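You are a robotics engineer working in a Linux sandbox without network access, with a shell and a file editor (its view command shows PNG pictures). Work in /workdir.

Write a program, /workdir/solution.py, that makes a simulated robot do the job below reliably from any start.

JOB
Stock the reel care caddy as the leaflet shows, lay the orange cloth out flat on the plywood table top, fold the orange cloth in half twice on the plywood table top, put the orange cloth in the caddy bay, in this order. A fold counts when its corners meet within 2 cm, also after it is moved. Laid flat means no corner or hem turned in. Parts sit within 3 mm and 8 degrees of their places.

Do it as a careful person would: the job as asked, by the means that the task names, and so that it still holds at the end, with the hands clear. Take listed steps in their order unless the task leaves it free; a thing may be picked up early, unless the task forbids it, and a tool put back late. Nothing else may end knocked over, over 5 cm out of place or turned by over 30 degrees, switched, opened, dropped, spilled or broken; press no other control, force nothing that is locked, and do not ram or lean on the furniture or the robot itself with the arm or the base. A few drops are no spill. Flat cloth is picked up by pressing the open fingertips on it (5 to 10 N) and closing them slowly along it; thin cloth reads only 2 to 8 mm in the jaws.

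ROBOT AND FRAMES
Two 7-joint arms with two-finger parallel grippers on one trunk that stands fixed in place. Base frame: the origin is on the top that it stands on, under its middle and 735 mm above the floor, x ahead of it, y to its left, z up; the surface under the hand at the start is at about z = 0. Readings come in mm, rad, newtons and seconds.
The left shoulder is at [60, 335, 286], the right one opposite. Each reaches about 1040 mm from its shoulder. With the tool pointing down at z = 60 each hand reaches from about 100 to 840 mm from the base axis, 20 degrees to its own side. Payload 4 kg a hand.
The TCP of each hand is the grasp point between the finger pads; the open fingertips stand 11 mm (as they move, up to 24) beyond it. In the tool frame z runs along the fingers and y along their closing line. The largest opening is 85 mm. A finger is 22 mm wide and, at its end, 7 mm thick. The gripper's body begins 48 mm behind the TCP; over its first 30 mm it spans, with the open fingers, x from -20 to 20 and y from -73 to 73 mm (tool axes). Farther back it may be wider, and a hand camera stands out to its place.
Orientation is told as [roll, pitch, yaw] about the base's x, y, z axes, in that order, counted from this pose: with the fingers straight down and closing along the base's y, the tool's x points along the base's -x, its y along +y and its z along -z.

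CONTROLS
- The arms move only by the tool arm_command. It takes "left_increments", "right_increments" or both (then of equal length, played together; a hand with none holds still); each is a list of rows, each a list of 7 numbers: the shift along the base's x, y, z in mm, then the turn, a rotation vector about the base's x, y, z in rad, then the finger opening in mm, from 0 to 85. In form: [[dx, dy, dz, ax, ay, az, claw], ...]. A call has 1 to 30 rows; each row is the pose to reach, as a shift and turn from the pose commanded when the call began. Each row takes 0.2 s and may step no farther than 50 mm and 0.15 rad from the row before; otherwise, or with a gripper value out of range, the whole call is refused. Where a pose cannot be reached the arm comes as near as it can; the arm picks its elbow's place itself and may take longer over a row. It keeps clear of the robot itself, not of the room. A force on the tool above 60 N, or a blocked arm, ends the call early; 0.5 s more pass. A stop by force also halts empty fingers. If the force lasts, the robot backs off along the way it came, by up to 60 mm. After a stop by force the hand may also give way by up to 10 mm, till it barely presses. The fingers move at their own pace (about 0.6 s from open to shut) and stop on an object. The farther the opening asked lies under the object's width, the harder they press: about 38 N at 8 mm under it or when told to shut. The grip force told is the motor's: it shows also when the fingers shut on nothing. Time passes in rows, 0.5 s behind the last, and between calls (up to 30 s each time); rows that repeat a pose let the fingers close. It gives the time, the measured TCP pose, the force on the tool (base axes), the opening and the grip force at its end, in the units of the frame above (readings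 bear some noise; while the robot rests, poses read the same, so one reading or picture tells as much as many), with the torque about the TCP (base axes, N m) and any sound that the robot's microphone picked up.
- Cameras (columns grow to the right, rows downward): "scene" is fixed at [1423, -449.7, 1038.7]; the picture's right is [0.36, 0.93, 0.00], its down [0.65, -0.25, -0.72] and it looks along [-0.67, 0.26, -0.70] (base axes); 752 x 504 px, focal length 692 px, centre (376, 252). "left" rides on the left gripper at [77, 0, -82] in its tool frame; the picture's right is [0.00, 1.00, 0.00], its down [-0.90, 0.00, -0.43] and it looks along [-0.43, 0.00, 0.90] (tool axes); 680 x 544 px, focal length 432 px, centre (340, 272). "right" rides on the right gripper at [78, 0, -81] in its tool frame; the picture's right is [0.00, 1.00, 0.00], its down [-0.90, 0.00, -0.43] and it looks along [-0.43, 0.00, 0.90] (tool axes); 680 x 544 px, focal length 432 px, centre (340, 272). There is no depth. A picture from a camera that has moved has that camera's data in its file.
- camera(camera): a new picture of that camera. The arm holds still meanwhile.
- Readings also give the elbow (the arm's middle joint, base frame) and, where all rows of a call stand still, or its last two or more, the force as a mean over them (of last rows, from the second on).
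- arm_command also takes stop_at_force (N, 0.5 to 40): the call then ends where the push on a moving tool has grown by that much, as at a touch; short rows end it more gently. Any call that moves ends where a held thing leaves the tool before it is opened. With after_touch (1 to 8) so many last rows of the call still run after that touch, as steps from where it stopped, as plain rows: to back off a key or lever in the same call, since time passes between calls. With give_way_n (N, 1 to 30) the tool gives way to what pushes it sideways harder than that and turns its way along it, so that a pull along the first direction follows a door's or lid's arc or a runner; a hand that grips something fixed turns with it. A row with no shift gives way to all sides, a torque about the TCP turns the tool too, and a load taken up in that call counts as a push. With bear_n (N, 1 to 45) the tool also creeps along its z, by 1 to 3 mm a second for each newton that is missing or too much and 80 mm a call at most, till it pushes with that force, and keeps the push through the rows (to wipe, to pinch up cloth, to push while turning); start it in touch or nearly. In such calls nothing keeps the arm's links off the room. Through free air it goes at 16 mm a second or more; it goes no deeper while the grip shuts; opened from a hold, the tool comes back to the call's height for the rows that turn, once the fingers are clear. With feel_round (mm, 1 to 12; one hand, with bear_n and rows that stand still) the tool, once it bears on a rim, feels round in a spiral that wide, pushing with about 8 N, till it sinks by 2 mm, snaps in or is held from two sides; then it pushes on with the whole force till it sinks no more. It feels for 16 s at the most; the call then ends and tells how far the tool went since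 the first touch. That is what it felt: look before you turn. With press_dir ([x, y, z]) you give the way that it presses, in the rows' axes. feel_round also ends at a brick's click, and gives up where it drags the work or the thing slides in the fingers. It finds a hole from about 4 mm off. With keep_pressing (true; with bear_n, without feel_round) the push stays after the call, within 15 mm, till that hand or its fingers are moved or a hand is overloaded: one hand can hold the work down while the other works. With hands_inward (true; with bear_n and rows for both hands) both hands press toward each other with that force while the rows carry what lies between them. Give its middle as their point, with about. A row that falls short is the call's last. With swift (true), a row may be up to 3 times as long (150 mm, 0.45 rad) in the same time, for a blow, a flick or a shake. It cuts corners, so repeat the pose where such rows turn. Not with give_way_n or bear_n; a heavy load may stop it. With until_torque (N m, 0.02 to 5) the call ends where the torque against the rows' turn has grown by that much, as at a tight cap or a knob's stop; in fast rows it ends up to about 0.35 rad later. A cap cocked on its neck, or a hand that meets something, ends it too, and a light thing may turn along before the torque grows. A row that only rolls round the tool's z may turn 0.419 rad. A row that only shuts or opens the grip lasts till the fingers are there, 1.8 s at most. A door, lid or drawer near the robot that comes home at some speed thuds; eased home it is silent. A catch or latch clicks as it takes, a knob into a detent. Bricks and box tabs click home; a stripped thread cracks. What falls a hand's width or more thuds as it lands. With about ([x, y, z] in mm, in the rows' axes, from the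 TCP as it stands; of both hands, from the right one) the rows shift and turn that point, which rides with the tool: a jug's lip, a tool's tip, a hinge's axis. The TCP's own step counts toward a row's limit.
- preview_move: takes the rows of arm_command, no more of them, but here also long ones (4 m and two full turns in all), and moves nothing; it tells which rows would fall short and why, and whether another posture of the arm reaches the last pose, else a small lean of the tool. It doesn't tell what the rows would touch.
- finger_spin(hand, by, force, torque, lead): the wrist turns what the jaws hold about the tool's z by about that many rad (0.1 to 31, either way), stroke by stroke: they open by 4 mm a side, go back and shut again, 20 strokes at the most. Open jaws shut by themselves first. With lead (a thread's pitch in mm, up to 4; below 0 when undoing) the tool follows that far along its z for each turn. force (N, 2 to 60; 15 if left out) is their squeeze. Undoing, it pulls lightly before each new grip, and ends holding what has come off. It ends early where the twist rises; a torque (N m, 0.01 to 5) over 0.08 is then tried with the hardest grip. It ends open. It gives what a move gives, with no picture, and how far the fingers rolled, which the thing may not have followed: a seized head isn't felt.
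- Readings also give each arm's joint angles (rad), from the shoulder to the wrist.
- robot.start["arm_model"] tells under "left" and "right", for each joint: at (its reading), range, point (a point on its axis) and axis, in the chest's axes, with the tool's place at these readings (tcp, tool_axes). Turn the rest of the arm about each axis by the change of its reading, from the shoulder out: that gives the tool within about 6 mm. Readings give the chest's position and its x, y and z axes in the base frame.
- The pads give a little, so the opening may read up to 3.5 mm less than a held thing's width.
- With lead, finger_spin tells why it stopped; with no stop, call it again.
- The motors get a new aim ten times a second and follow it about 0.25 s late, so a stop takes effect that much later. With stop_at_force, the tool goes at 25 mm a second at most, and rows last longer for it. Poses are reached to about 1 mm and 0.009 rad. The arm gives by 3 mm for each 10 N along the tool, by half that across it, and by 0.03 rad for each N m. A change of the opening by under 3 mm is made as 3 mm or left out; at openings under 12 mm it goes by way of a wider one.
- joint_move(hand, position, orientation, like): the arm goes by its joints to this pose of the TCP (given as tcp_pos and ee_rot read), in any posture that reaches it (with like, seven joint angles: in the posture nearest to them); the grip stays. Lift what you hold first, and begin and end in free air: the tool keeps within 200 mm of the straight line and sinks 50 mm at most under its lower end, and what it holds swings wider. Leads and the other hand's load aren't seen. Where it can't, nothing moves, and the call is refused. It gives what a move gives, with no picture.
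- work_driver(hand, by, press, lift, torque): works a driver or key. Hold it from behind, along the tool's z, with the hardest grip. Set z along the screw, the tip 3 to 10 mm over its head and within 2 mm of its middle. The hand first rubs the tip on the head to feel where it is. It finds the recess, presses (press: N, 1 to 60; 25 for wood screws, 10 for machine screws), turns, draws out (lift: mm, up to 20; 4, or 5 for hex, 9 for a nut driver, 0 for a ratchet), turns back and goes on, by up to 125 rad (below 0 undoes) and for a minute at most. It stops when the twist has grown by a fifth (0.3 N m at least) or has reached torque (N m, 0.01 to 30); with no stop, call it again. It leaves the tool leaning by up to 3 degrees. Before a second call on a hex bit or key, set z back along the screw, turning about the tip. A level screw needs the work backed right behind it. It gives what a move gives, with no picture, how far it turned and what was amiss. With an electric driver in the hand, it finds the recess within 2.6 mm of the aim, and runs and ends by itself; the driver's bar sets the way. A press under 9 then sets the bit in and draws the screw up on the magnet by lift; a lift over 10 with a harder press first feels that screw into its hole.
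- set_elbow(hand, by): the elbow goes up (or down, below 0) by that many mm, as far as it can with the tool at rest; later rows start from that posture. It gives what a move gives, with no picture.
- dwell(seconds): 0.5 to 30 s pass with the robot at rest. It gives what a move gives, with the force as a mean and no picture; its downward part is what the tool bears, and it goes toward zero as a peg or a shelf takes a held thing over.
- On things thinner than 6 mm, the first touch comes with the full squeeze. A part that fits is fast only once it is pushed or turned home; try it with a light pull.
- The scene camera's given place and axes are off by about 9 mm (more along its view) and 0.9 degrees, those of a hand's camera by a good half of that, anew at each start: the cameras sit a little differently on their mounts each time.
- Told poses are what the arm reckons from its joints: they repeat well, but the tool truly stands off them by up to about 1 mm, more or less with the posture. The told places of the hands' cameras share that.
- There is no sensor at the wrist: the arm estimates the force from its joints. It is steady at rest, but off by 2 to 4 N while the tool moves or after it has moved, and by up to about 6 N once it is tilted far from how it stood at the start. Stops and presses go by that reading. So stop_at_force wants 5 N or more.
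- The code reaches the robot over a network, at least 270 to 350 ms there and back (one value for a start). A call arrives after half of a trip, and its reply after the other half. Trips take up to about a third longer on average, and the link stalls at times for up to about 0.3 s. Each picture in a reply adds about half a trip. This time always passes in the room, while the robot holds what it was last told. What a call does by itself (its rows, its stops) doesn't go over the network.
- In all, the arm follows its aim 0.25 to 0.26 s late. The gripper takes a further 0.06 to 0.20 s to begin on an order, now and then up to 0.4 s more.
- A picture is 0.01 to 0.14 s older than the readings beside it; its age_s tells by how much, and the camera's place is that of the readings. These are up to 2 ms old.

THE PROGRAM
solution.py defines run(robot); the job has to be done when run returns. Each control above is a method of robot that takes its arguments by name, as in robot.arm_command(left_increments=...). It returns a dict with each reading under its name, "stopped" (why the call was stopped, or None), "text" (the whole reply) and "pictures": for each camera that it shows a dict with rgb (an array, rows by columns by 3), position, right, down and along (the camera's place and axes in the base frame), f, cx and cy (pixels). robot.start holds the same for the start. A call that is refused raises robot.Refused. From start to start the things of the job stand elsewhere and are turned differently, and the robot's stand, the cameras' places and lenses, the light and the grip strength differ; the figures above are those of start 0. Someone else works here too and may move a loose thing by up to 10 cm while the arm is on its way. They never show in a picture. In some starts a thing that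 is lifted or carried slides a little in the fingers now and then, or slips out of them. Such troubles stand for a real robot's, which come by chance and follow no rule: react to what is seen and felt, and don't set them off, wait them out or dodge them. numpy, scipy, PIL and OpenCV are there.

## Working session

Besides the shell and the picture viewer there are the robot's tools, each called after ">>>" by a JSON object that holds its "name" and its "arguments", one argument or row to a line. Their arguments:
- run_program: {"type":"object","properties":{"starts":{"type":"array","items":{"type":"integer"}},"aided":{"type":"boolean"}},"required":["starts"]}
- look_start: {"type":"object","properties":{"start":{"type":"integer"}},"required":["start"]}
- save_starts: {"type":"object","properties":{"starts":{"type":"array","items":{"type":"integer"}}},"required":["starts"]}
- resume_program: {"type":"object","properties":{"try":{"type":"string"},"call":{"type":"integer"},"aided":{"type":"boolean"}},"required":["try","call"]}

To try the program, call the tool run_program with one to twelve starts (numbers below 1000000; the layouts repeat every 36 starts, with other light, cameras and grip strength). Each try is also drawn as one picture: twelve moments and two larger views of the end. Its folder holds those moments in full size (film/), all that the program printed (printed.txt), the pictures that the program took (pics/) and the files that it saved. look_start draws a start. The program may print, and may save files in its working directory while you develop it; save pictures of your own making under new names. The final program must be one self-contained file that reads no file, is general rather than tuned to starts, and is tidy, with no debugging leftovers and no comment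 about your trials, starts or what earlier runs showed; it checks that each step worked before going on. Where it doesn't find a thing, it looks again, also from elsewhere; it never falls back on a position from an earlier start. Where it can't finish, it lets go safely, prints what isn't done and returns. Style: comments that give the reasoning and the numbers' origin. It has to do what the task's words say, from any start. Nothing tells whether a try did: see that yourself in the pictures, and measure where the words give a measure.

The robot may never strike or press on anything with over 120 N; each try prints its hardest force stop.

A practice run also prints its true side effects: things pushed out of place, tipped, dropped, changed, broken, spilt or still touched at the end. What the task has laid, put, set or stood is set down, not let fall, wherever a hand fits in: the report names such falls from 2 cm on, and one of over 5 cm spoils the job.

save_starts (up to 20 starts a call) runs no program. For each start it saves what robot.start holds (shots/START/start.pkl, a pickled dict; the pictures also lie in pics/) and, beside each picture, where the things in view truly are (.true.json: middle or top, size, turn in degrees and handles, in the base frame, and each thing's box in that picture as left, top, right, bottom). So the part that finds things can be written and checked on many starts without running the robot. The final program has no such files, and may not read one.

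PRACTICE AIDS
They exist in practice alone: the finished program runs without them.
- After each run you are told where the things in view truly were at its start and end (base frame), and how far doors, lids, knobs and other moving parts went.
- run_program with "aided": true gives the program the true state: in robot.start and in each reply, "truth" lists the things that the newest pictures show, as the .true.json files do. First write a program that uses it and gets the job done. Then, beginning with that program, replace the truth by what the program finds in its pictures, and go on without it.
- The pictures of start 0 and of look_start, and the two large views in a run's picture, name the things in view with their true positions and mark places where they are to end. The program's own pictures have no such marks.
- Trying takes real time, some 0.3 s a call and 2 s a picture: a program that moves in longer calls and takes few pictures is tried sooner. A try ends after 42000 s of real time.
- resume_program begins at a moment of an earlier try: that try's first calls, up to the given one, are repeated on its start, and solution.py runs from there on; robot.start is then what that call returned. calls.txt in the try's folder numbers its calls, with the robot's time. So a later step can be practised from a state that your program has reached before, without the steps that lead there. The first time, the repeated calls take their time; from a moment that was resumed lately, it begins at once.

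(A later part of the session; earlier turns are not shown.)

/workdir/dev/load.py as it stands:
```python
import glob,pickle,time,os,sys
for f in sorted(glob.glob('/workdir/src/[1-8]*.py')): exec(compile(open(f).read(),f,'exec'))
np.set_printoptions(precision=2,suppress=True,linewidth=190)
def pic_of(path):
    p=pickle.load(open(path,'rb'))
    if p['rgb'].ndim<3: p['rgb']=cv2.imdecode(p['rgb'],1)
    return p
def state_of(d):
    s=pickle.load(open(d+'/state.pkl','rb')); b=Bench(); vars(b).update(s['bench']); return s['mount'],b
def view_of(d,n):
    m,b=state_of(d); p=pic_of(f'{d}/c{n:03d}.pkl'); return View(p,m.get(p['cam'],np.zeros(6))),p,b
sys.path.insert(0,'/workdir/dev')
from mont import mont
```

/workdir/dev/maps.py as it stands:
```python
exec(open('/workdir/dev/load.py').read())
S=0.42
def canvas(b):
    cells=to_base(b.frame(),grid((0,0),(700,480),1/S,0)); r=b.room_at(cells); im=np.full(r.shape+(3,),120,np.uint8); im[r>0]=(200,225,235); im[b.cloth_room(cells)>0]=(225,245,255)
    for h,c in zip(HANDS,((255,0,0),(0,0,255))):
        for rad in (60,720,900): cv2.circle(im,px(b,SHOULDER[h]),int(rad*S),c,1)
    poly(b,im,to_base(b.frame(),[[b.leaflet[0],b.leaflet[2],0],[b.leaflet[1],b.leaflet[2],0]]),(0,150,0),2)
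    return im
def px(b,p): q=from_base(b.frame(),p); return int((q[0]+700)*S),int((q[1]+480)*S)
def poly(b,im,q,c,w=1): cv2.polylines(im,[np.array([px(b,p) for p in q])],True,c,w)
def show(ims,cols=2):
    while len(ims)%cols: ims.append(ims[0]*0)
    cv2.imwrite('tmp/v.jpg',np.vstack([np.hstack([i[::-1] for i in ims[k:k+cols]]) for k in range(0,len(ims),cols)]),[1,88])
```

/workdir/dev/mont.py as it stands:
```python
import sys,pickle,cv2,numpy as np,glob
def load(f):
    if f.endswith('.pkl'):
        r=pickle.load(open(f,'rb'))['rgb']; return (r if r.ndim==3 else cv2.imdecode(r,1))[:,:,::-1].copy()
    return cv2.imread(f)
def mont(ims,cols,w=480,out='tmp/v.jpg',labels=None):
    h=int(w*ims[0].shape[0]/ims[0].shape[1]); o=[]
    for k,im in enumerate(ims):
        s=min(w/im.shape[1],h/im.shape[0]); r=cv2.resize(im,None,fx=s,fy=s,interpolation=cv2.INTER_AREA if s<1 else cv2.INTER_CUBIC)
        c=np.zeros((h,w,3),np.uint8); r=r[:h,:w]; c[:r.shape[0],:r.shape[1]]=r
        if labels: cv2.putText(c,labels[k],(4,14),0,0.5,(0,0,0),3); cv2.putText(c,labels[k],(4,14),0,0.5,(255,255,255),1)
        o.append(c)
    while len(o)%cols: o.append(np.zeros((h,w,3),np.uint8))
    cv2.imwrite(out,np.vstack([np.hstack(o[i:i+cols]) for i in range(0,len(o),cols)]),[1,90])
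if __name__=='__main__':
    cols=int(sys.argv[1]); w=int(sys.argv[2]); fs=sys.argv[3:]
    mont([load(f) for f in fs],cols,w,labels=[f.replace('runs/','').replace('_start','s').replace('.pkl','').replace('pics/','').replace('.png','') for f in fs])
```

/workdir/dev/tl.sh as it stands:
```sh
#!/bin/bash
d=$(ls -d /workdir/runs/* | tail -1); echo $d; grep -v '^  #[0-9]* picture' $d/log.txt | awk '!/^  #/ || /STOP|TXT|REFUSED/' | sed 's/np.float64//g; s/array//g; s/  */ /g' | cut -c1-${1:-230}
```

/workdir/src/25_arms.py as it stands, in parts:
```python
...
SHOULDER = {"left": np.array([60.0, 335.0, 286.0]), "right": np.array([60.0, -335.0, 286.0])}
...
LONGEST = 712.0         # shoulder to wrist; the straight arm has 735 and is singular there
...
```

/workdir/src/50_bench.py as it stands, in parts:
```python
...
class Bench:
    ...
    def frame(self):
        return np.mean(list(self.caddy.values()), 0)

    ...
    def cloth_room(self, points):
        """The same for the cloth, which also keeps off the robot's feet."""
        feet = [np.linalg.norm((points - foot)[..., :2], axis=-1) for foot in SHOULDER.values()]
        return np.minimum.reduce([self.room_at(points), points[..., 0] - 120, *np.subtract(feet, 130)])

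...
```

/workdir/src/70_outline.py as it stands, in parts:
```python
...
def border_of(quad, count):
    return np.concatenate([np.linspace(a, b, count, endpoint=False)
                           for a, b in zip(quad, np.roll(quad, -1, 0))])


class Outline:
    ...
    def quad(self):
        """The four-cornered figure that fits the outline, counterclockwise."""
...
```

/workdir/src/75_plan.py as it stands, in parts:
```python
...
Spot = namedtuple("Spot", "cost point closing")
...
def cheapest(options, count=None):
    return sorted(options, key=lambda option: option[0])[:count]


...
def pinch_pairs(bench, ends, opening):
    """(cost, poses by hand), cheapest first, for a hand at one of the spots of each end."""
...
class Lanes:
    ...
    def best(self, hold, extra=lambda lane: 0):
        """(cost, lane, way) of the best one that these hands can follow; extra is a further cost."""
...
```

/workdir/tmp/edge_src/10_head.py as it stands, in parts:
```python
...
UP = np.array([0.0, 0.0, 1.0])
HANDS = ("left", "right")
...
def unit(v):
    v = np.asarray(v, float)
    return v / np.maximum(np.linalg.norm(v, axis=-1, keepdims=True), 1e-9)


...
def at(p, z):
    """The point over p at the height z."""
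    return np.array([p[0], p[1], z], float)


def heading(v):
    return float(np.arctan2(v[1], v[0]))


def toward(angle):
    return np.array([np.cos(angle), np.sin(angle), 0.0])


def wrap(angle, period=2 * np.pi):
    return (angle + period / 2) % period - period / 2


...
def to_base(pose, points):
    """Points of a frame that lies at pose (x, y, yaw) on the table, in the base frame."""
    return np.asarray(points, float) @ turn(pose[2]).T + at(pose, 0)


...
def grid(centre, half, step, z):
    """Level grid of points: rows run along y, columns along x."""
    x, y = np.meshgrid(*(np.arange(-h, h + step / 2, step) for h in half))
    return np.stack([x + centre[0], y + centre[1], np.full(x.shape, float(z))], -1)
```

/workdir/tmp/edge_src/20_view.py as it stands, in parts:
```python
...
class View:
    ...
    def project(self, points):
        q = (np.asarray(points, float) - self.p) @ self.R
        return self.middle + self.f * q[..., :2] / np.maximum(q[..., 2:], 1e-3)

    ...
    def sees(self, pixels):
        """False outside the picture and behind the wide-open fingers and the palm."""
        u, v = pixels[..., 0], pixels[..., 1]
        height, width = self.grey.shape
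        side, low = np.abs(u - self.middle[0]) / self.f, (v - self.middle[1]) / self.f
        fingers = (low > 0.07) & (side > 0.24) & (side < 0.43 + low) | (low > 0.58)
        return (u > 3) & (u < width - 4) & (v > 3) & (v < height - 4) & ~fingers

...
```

View /workdir/tmp/v.jpg

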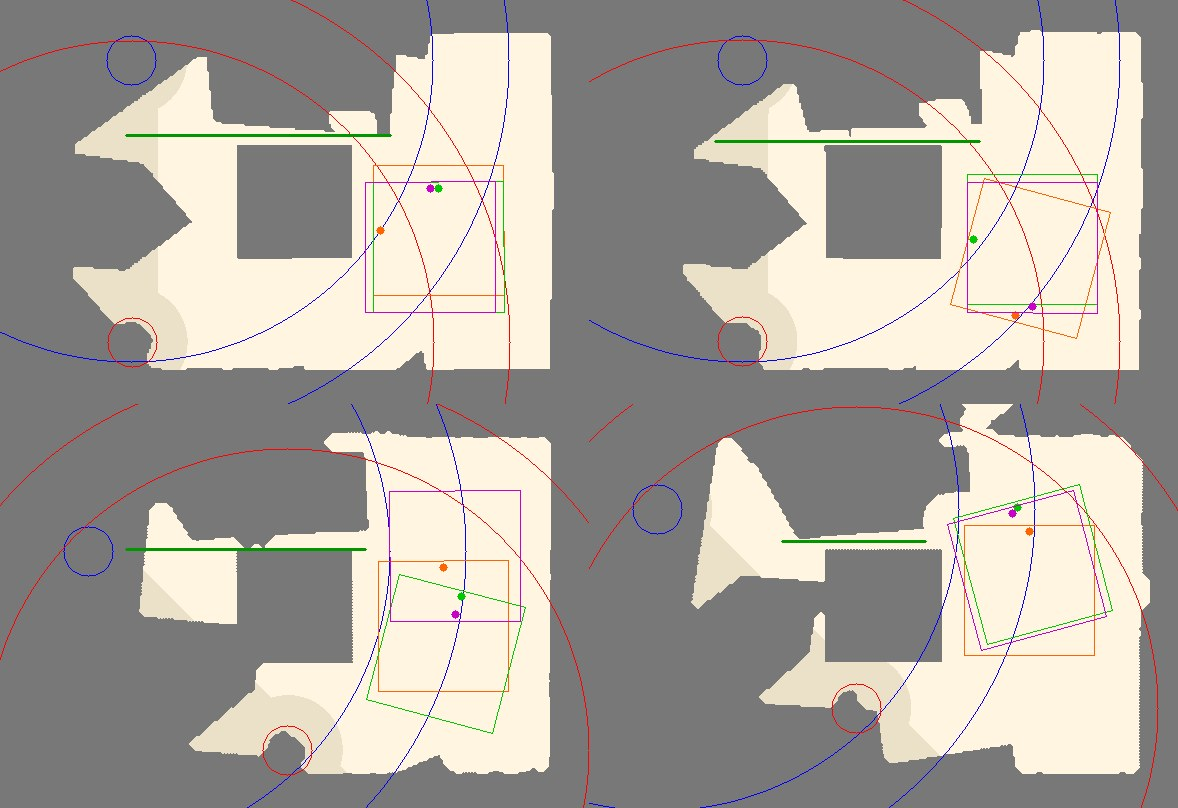

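```bash
cd /workdir; sed -n 1,40p runs/035_start6/log.txt | grep '^  #[0-9]* [0-9]' | sed 's/q3,5,6,7 \[[^]]*\]//g; s/  */ /g' | cut -c1-170 | sed -n 5,16p; for r in 036 037 038 039 040; do echo == $r; grep -A3 -E '^slide' runs/${r}_start6/log.txt | grep -v '^  #' | sed 's/  */ /g' | cut -c1-120|head -14; done; for s in 31 33; do echo == $s; grep -E 'STOP|REFUSED|TXT|Trouble' runs/033_start$s/log.txt | sed 's/  */ /g' | cut -c1-330 | head -6; done
```

```text
 #8 191s/34r | l [899.3 53.4 29.7] F[1 0 1] w39.6 g0 ez392 | r [ 903.2 -202.6 29.9] F[1 0 1] w40.5 g0 ez424
 #9 195s/61r {'bear_n': 8, 'press_dir': [0, 0, -1]} | l [901.2 34.4 24.9] F[0 2 8] w2.7 g6 ez376 | r [ 905.5 -184.2 27.4] F[1 0 8] w2.7 g3 ez416
 #10 196s/73r | l [899.4 33.8 30.4] F[ 0 -1 2] w2.7 g6 ez381 | r [ 903.2 -183.2 31.1] F[0 1 0] w2.7 g2 ez419
 #12 201s/122r | l [878. 69.5 350.2] F[-1 -1 2] w2.7 g6 ez532 | r [ 880.9 -148.7 350.5] F[0 2 0] w2.7 g2 ez546
 #13 202s/135r dwell {'seconds': 0.5}
 #15 209s/185r | l [634.8 69.2 155.6] F[ 1 -2 2] w2.7 g7 ez604 | r [ 637.2 -149.3 157.1] F[-1 1 0] w2.7 g3 ez637
 #18 214s/223r | l [718.3 79.9 36.7] F[0 0 2] w2.7 g6 ez503 | r [ 725.7 -139.4 37.3] F[0 1 0] w2.7 g3 ez536
 #20 216s/239r | l [718.5 79.2 28.8] F[1 0 2] w2.7 g6 ez496 | r [ 725.5 -139.3 29.9] F[1 0 2] w2.7 g3 ez531
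 #21 220s/274r {'bear_n': 5, 'press_dir': [0, 0, -1]} | l [718.3 103.8 25.1] F[ 0 -2 4] w48.3 g0 ez498 | r [ 725.8 -163.4 25.4] F[0 3 4] w48.0 g1 ez533
 #22 222s/285r | l [717.6 103.9 123.6] F[ 0 -1 2] w48.3 g0 ez572 | r [ 725.8 -163.6 124.6] F[-1 1 0] w47.7 g0 ez592
 #23 226s/291r | l [379.9 399.5 450.3] F[0 0 2] w85.2 g0 ez706 | r [592.1 -64.9 253.5] F[0 0 2] w85.2 g0 ez663
 #25 230s/297r | l [380.1 400.4 450. ] F[ 0 -2 2] w85.2 g0 ez706 | r [580.2 -67.1 494. ] F[0 0 2] w85.2 g0 ez672
== 036
slide [[ 666. -28. 18.68 1.57 0. 0. 70. ]
 [ 695. -110. 18.68 1.45 0. 0. 70. ]
 [ 735. -110. 18.68 0.8 0. 0. 70. ]
 [ 768.89 -58.8 20.23 0.3 0.15 0.05 70. ]
== 037
slide [[ 666. -28. 18.68 1.57 0. 0. 70. ]
 [ 690. -200. 18.68 1.45 0. 0. 70. ]
 [ 690. -230. 18.68 0.4 0. 0. 70. ]
 [ 640. -250. 18.68 -0.1 0. 0. 70. ]
== 038
== 039
== 040
slide [[ 667.08 -116.97 18.68 1.59 0. 0. 70. ]
 [ 682. -349. 18.68 1.57 0. 0. 70. ]]
--
slide [[ 682.98 -345.95 18.68 1.55 0. 0. 70. ]
 [ 682. -349. 18.68 1.57 0. 0. 70. ]]
== 31
 #1 1s/3r | l [535.7 -85.7 351.1] F[0 0 0] w85.3 g0 q3,5,6,7 [-0.1 0.1 2. 2.4] ez516 | r [ 396.1 -485. 389. ] F[ 0 0 -2] w85.3 g0 q3,5,6,7 [ 0.6 -0.1 1.6 -2.6] ez701 TXT: left hand out of reach, approached as far as the arm can: row 2 (row 2: joint 6 at its end (1 is at the shoulder); short by 31.0 mm and 0.0 rad)
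 #13 48s/252r {'stop_at_force': 6} | l [ 627.4 -170.7 347.7] F[ 1 -2 2] w2.4 g12 q3,5,6,7 [-0.1 0.1 1.2 -0.7] ez576 | r [ 798. -347. 347.] F[-1 -1 -2] w2.0 g7 q3,5,6,7 [ 0.1 -0.1 1.3 0.4] ez575 STOP: stopped in row 4 (left hand): the force on the tool changed by as much as was asked; the commanded pose now li
 #14 49s/273r {'stop_at_force': 6} | l [ 625.1 -168.4 347.9] F[ 1 -2 2] w2.7 g12 q3,5,6,7 [-0.1 0.1 1.2 -0.7] ez577 | r [ 799.8 -346.7 347.2] F[-2 0 -2] w2.4 g7 q3,5,6,7 [ 0.1 -0.1 1.4 0.4] ez571 STOP: stopped in row 1 (left hand): the force on the tool changed by as much as was asked; the commanded pose now li
 #15 51s/289r {'stop_at_force': 6} | l [ 623.5 -166.9 348.9] F[ 2 -3 1] w2.7 g12 q3,5,6,7 [-0.1 0.1 1.3 -0.7] ez578 | r [ 800. -346. 346.8] F[-3 1 -1] w2.4 g7 q3,5,6,7 [ 0.1 -0.1 1.3 0.4] ez573 STOP: stopped in row 1 (left hand): the force on the tool changed by as much as was asked; the commanded pose now li
 #26 80s/609r | l [380.4 400.2 450. ] F[-1 0 1] w84.7 g0 q3,5,6,7 [ 0.3 -0. 1.7 0.2] ez705 | r [ 296.7 -464.5 159. ] F[1 0 0] w85.3 g0 q3,5,6,7 [ 0.2 -0. 0.3 0. ] ez706 TXT: right hand out of reach, approached as far as the arm can: row 10 (row 10: joint 4 at its end (1 is at the shoulder); short by 32.0 mm and 0.017 rad)
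 #27 81s/614r | l [379.1 399.6 449.9] F[-1 0 1] w84.7 g0 q3,5,6,7 [ 0.3 -0. 1.7 0.2] ez706 | r [ 296.8 -464.5 159. ] F[ 1 -1 0] w85.3 g0 q3,5,6,7 [ 0.2 -0. 0.3 0. ] ez706 TXT: right hand out of reach, approached as far as the arm can: row 2 (row 2: joint 4 at its end (1 is at the shoulder); short by 13.0 mm and 0.017 rad)
== 33
 #23 84s/775r {'stop_at_force': 6} | l [ 652.3 -263.1 362.5] F[-1 -5 -1] w3.1 g26 q3,5,6,7 [-0.1 0.1 1. 0.2] ez555 | r [ 506.6 -583.7 361.5] F[2 4 0] w2.7 g4 q3,5,6,7 [ 0.4 -0.2 1.6 -0.7] ez652 STOP: stopped in row 6 (right hand): the force on the tool changed by as much as was asked; the commanded pose now l
 #24 89s/879r | l [ 291.2 -419.8 357.1] F[ 1 -2 -1] w2.1 g23 q3,5,6,7 [ 0.2 0.2 0.9 -1.5] ez595 | r [ 504.8 -695.9 361.3] F[-2 3 -2] w2.1 g34 q3,5,6,7 [ 0.1 -0.2 1.9 0.5] ez596 TXT: left hand out of reach, approached as far as the arm can: row 24 (row 24: the arm would meet the other arm; short by 9.0 mm and 0.052 rad)
 raise Trouble("the cloth wasn't found")
<run_path>.Trouble: the cloth wasn't found
```

```bash
cd /workdir; ls shots | tr '\n' ' '; ls shots/1 shots/1/pics; python3 - <<'E'
import cv2,numpy as np,glob
ims=[]
for s in (0,1,5,15,24,31,33,9,20):
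    f=glob.glob(f'shots/{s}/pics/*scene.png')
    if f: im=cv2.resize(cv2.imread(f[0]),(480,322)); cv2.putText(im,str(s),(5,20),0,0.7,(0,0,255),2); ims.append(im)
while len(ims)%3: ims.append(ims[0]*0)
cv2.imwrite('tmp/v.jpg',np.vstack([np.hstack(ims[k:k+3]) for k in range(0,len(ims),3)]))
E
```

```text
0 1 10 11 12 13 14 15 16 17 18 19 2 20 21 22 23 24 25 26 27 28 29 3 30 31 32 33 34 35 36 37 38 39 4 5 6 7 8 9 shots/1:
pics
start.pkl

shots/1/pics:
000_left.json
000_left.png
000_left.true.json
000_right.json
000_right.png
000_right.true.json
000_scene.json
000_scene.png
000_scene.true.json
```

View /workdir/tmp/v.jpg

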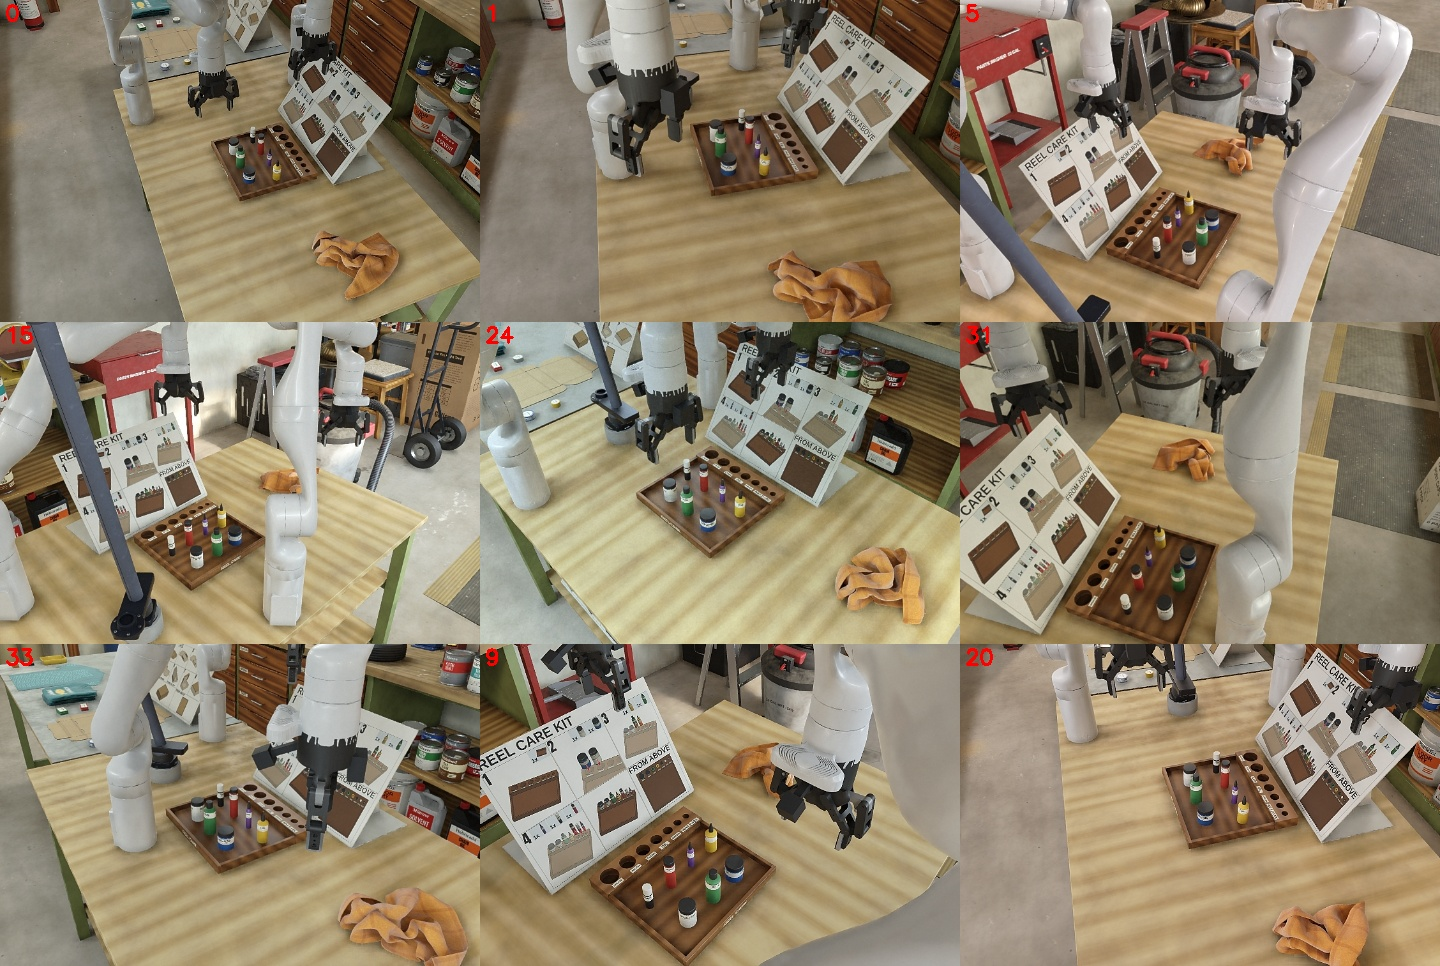

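```bash
cd /workdir; ls runs/009_start15 | head -30 | tr '\n' ' '; cat > tmp/t1.py <<'E'
exec(open('/workdir/dev/load.py').read())
ims=[cv2.resize(cv2.imread('shots/15/pics/000_scene.png')[204:,352:],(600,450))]
for s in (15,1,31):
    d=f'runs/009_start{s}'; best=None
    for f in sorted(glob.glob(d+'/c*.pkl')):
        v,p,b=view_of(d,int(f[-7:-4])); 
        if p['cam']=='scene': continue
        px=v.project(to_base(b.frame(),grid((250,-395),(350,60),10,0))); k=v.sees(px).mean()
        if best is None or k>best[0]: best=k,v,f
    v=best[1]; print(best[0],best[2]); ims.append(cv2.resize(v.rgb[...,::-1],(600,450)))
cv2.imwrite('tmp/v.jpg',np.vstack([np.hstack(ims[:2]),np.hstack(ims[2:])]))
E
python3 tmp/t1.py; grep -E '^  #(2[5-9]|3[0-5]) ' runs/033_start31/log.txt | sed 's/  */ /g' | cut -c1-300; grep -c 'other arm' runs/033_start*/log.txt | tr '\n' ' '
```

```text
c005.pkl c008.pkl c011.pkl c014.pkl c017.pkl c020.pkl c023.pkl c026.pkl c029.pkl c031.pkl c033.pkl c036.pkl c038.pkl c041.pkl c044.pkl c051.pkl c053.pkl c056.pkl c061.pkl c064.pkl c066.pkl c068.pkl c071.pkl c078.pkl c081.pkl c084.pkl c091.pkl calls.txt film film.png 0.6511375947995667 runs/009_start15/c031.pkl
0.5720476706392199 runs/009_start1/c028.pkl
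0.48537378114842905 runs/009_start31/c028.pkl
 #25 picture right
 #26 80s/609r | l [380.4 400.2 450. ] F[-1 0 1] w84.7 g0 q3,5,6,7 [ 0.3 -0. 1.7 0.2] ez705 | r [ 296.7 -464.5 159. ] F[1 0 0] w85.3 g0 q3,5,6,7 [ 0.2 -0. 0.3 0. ] ez706 TXT: right hand out of reach, approached as far as the arm can: row 10 (row 10: joint 4 at its end (1 is at the shoulder); short by
 #27 81s/614r | l [379.1 399.6 449.9] F[-1 0 1] w84.7 g0 q3,5,6,7 [ 0.3 -0. 1.7 0.2] ez706 | r [ 296.8 -464.5 159. ] F[ 1 -1 0] w85.3 g0 q3,5,6,7 [ 0.2 -0. 0.3 0. ] ez706 TXT: right hand out of reach, approached as far as the arm can: row 2 (row 2: joint 4 at its end (1 is at the shoulder); short by
 #28 82s/620r | l [380.9 400. 449.7] F[-1 0 1] w84.7 g0 q3,5,6,7 [ 0.3 -0. 1.7 0.2] ez705 | r [ 283.8 -468.1 198.8] F[ 0 -1 2] w85.3 g0 q3,5,6,7 [ 0.2 0.1 0.5 -0. ] ez700
 #29 picture right
 #30 86s/633r | l [380.1 400.6 449.6] F[-1 0 1] w84.7 g0 q3,5,6,7 [ 0.3 -0. 1.7 0.2] ez706 | r [ 518.1 -642. 114.2] F[ 2 -1 -1] w85.3 g0 q3,5,6,7 [ 0.1 -0.3 0.3 0.3] ez638
 #31 picture right
 #32 89s/647r | l [379.8 400.2 449.9] F[-1 0 1] w84.7 g0 q3,5,6,7 [ 0.3 -0. 1.7 0.2] ez706 | r [ 686.8 -417.6 114.1] F[-1 -3 0] w85.3 g0 q3,5,6,7 [ 0.1 -0.2 0.4 0.1] ez605
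 #33 picture right
 #34 93s/659r | l [379.7 400.2 449.9] F[-1 0 0] w84.7 g0 q3,5,6,7 [ 0.3 -0. 1.7 0.2] ez706 | r [ 440.5 -252.9 115. ] F[-1 -2 -1] w85.3 g0 q3,5,6,7 [-0. -0.1 0. 0.1] ez685
 #35 picture right
runs/033_start0/log.txt:0 runs/033_start1/log.txt:0 runs/033_start15/log.txt:1 runs/033_start2/log.txt:0 runs/033_start24/log.txt:0 runs/033_start3/log.txt:0 runs/033_start31/log.txt:16 runs/033_start33/log.txt:1 runs/033_start4/log.txt:0 runs/033_start5/log.txt:0 runs/033_start6/log.txt:0 runs/033_start7/log.txt:0 
```

View /workdir/tmp/v.jpg

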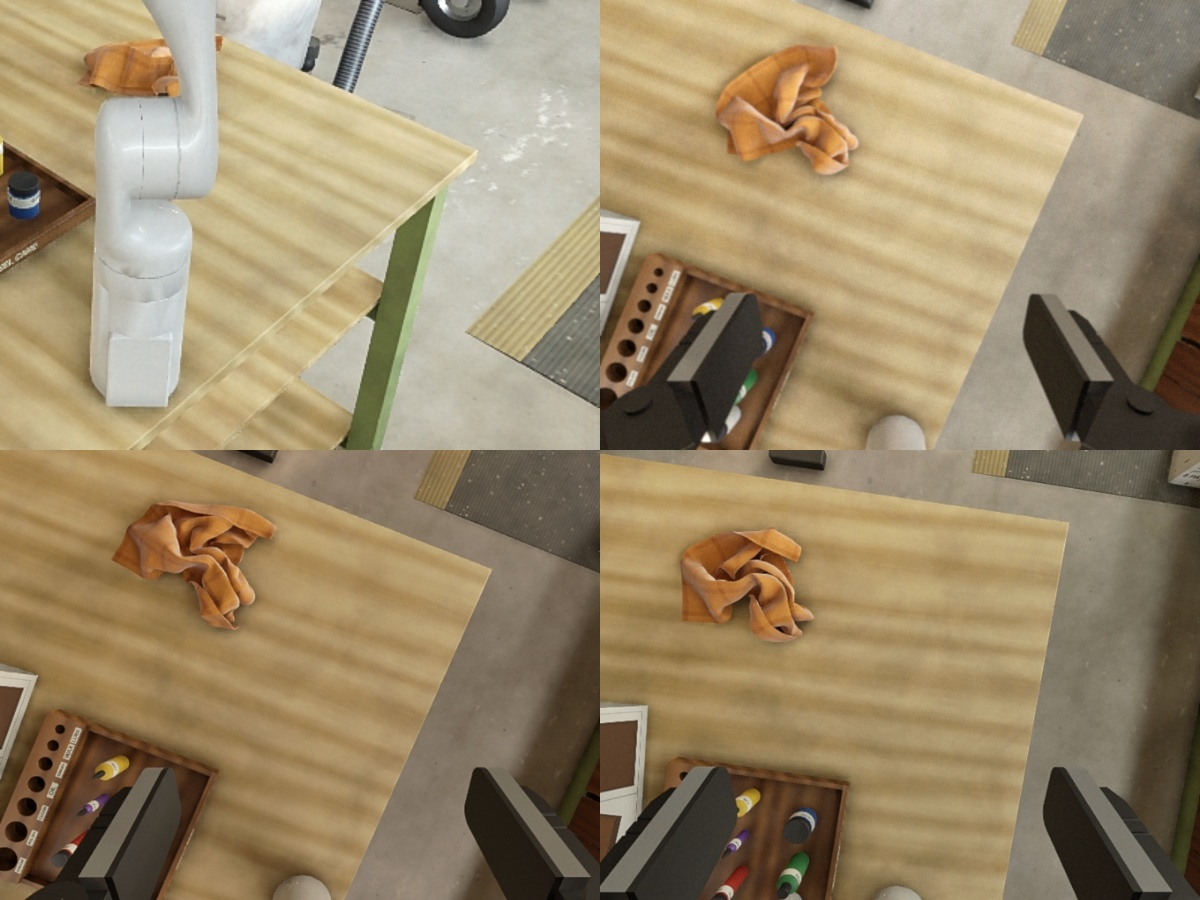

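```bash
cd /workdir; cat > tmp/t1.py <<'E'
exec(open('/workdir/dev/maps.py').read())
def hem_pinches(bench, quad):
    a,b=quad[:2]; along=unit(at(b-a,0)); inward=np.cross(UP,along)
    ends=[[Spot(0,at(c,0)+w*27+inward*13,heading(along))] for c,w in ((a,along),(b,-along))]
    return [(c,p) for c,p in itertools.islice(pinch_pairs(bench,ends,40.0),40) if all(toward(q[3])@inward<0 for q in p.values())]
ims=[]
for s in (6,5,15,31):
    m,b=state_of(f'runs/033_start{s}'); im=canvas(b); M=b.cells[::3,::3].reshape(-1,3); M=M[b.cloth_room(M)>10]; out=[]
    for ang in np.radians(np.arange(0,360,15)):
        al=toward(ang); inw=np.cross(UP,al); q=np.array([-al*155,al*155,al*155+inw*310,-al*155+inw*310])
        room=b.cloth_room(M[:,None]+border_of(q,8)).min(1); cost=100.*(room<12); best=np.full(len(M),np.inf)
        for o in (1,-1):
            c=cost.copy()
            for h,e in zip(HANDS,(o,-o)):
                p=M+al*e*128+inw*13; L=np.radians(np.arange(-42,43,7)); w=p[:,None]+334*(np.cos(L)[:,None]*UP+np.sin(L)[:,None]*inw)
                c+=np.where(np.linalg.norm(w-SHOULDER[h],axis=2)<LONGEST,3*L**2,100).min(1)
            best=np.minimum(best,c)
        ks=[k for k in np.argsort(best)[:400] if best[k]<50]; got=0
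        for k in ks[::max(1,len(ks)//12)]:
            r=hem_pinches(b,M[k]+q)
            if r:
                out.append((r[0][0],M[k]+q,int(np.degrees(wrap(ang-b.frame()[2]))),len(ks))); break
    out=cheapest(out); print(s,[(round(c,1),a,n) for c,q,a,n in out])
    for (c,q,a,n),col in zip(out,((0,100,255),(0,200,0),(200,0,200),(0,0,0))): poly(b,im,q,col); poly(b,im,q[:2],col,3)
    ims.append(im)
show(ims)
E
time python3 tmp/t1.py | sed 's/np.float64//g'
```

```text
6 [((0.4), -59, 29), ((0.5), -44, 12), ((0.5), -134, 19), ((1.4), -29, 15), ((1.4), -149, 23), ((2.3), 90, 31), ((2.7), 105, 13)]
5 [((0.2), -30, 48), ((0.3), -135, 18), ((0.3), -45, 17), ((0.3), -60, 41), ((0.4), -150, 34), ((0.7), -15, 11), ((0.8), 89, 89), ((1.5), 74, 57), ((2.0), 59, 8), ((2.0), 119, 14), ((2.3), 104, 58)]
15 [((0.1), -179, 58), ((0.2), -164, 75), ((0.2), -149, 35), ((0.2), 165, 26), ((0.3), -134, 12), ((0.3), 0, 40), ((0.3), -14, 27), ((0.3), -29, 34), ((0.3), -44, 14), ((0.8), 15, 17), ((1.1), -74, 102), ((1.6), 120, 1), ((1.7), 150, 7), ((1.7), 30, 5)]
31 [((0.2), -165, 65), ((0.6), -150, 50), ((0.7), -45, 21), ((1.1), -60, 52), ((1.7), 14, 1)]
real	0m6.157s
user	0m6.266s
sys	0m0.076s
```

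View /workdir/tmp/v.jpg

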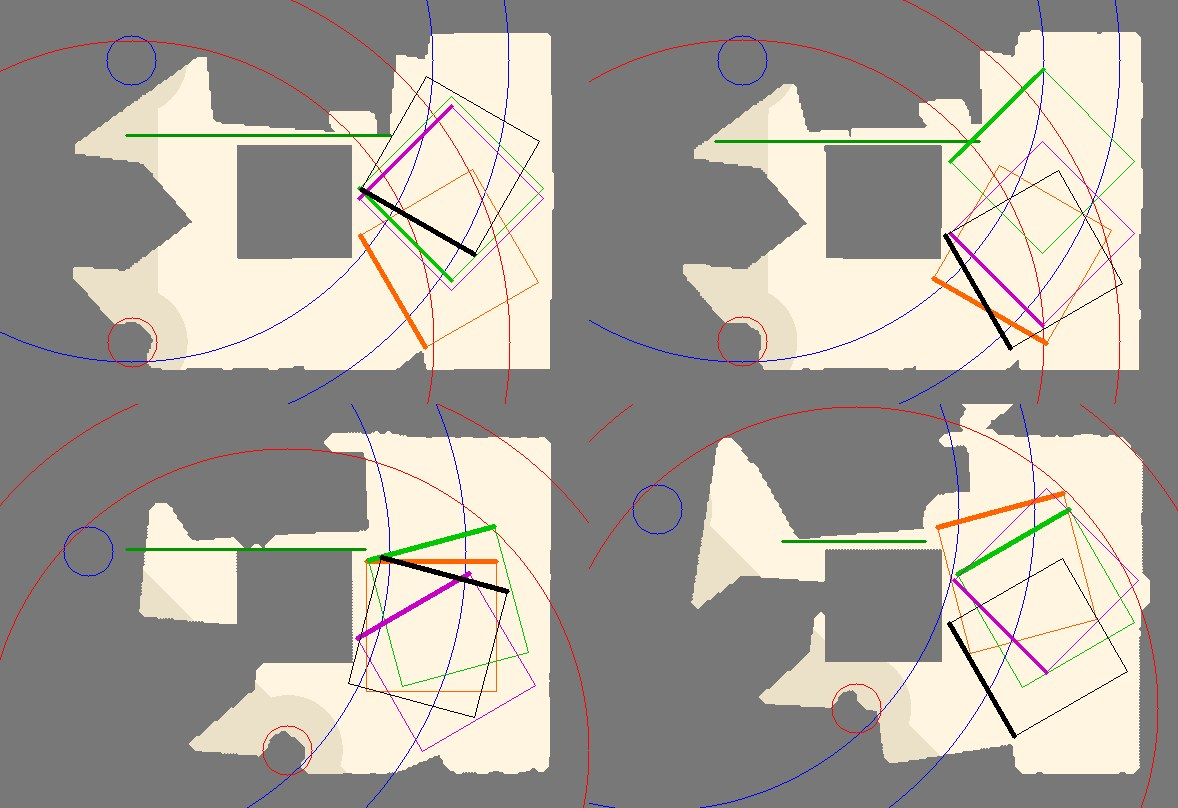

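```bash
cd /workdir; grep -n -m1 -B7 -A6 'other arm' runs/033_start31/log.txt | sed 's/  */ /g; s/np.float64//g; s/array//g; s/hand out of reach, approached as far as the arm can//g' | cut -c1-330; echo; grep -m1 -B3 -A1 'other arm' runs/033_start15/log.txt | sed 's/  */ /g; s/np.float64//g; s/array//g; s/hand out of reach, approached as far as the arm can//g' | cut -c1-330; grep -h TXT runs/033_start*/log.txt | grep -o '(row [0-9]*: [^;]*' | sed 's/(row [0-9]*: //' | sort | uniq -c
```

```text
99- #76 186s/1317r | l [379.7 399.7 450.6] F[-1 0 0] w84.7 g0 q3,5,6,7 [ 0.3 -0. 1.7 0.2] ez705 | r [ 439.8 -443. 413.7] F[-2 -2 0] w85.3 g0 q3,5,6,7 [-0.9 -0.9 1.6 0.9] ez616
100- #77 picture right
101- #78 189s/1327r | l [379.8 399.6 450.6] F[-1 0 0] w84.7 g0 q3,5,6,7 [ 0.3 -0. 1.7 0.2] ez705 | r [ 439.4 -441.5 494.2] F[ 1 -1 -2] w85.3 g0 q3,5,6,7 [-0.9 -0.8 1.8 0.8] ez635
102- #79 picture right
103-EV {"kind": "look", "n": 79, "t": 189, "area": 0.9417273673257024, "quad": [[320.13, -493.94], [571.36, -675.13], [741.42, -447.17], [499.49, -257.78]], "own": [[493.0, -270.0, 1.0], [746.0, -433.0, 1.0], [558.0, -688.0, 1.0], [325.0, -498.0, 5.0]], "open": 0.93, "top": 16.0}
104-EV {"kind": "spread", "n": 79, "t": 189, "flip": 6.0, "offset": 28}
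105-NOTE spread -3.47 [(([ 493., -286.]), -2), (([ 350., -477.]), 2)] Lane(middle=([ 710., -350., 0.]), heading=(-1.0471975511965976), trail=([-0.87, -0.5 , 0. ])) over 1.0
106: #80 196s/1356r | l [ 466.5 -118.4 230.7] F[-1 1 1] w40.5 g0 q3,5,6,7 [-0.1 0.1 1.1 -0.4] ez624 | r [ 371. -469.5 215.9] F[ 0 -1 0] w40.1 g0 q3,5,6,7 [-1.3 -0.9 1.4 1. ] ez565 TXT: left : row 14 (row 14: the arm would meet the other arm; short by 8.0 mm and 0.0 rad)
107- #81 200s/1371r | l [379.9 401.2 450.2] F[-1 -2 -1] w85.3 g0 q3,5,6,7 [ 0.3 -0. 1.7 0.2] ez706 | r [ 440.1 -442.5 413.6] F[0 0 0] w85.3 g0 q3,5,6,7 [-0.9 -0.9 1.6 0.9] ez616
108- #82 picture right
109- #83 203s/1382r | l [379.9 400. 450.1] F[ 0 -1 -1] w85.3 g0 q3,5,6,7 [ 0.3 -0. 1.7 0.2] ez706 | r [ 438. -441.7 494.5] F[-1 0 0] w85.3 g0 q3,5,6,7 [-0.9 -0.8 1.8 0.8] ez636
110- #84 picture right
111-EV {"kind": "look", "n": 84, "t": 203, "area": 0.9411862643080124, "quad": [[320.27, -493.85], [570.99, -675.59], [741.22, -447.44], [499.57, -257.9]], "own": [[493.0, -270.0, 1.0], [746.0, -433.0, 1.0], [558.0, -688.0, 1.0], [325.0, -498.0, 5.0]], "open": 0.93, "top": 16.0}
112- #85 209s/1404r | l [379.9 399.9 450.2] F[ 0 -1 -1] w85.3 g0 q3,5,6,7 [ 0.3 -0. 1.7 0.2] ez706 | r [ 289.5 -468.4 151.4] F[ 0 -1 0] w85.3 g0 q3,5,6,7 [-1.5 -0.8 0.4 0.9] ez695 TXT: right : row 10 (row 10: joint 4 at its end (1 is at the shoulder); short by 24.0 mm and 0.017 rad)

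EV {"kind": "tidied", "n": 144, "t": 375, "says": false, "truly": false}
EV {"kind": "spread", "n": 144, "t": 375, "flip": -6, "offset": 28}
NOTE spread -2.69 [(([ 446., -255.]), 18), (([ 655., -395.]), -12)] Lane(middle=([ 730., -270., 0.]), heading=(-1.0471975511965976), trail=([-0.87, -0.5 , 0. ])) over -1.0
 #145 381s/3349r | l [ 438.3 -186.3 163.8] F[ 0 -2 -1] w40.3 g0 q3,5,6,7 [-0.2 0.2 1.3 0.6] ez551 | r [ 639.1 -394.9 150.6] F[ 0 -2 -1] w40.3 g0 q3,5,6,7 [-1. 0.8 1.3 0.3] ez523 TXT: left : row 17 (row 17: the arm would meet the other arm; short by 34.0 mm and 0.087 rad)
 #146 386s/3364r | l [380.2 399.9 450.2] F[ 0 -2 -1] w84.8 g0 q3,5,6,7 [ 0.3 -0. 1.7 0.2] ez706 | r [ 380.8 -385.7 413.8] F[ 2 -1 -3] w85.1 g0 q3,5,6,7 [-2.4 0.5 1.3 -0.5] ez671
      6 joint 1 at its end (1 is at the shoulder)
      8 joint 4 at its end (1 is at the shoulder)
      2 joint 6 at its end (1 is at the shoulder)
     18 the arm would meet the other arm
```

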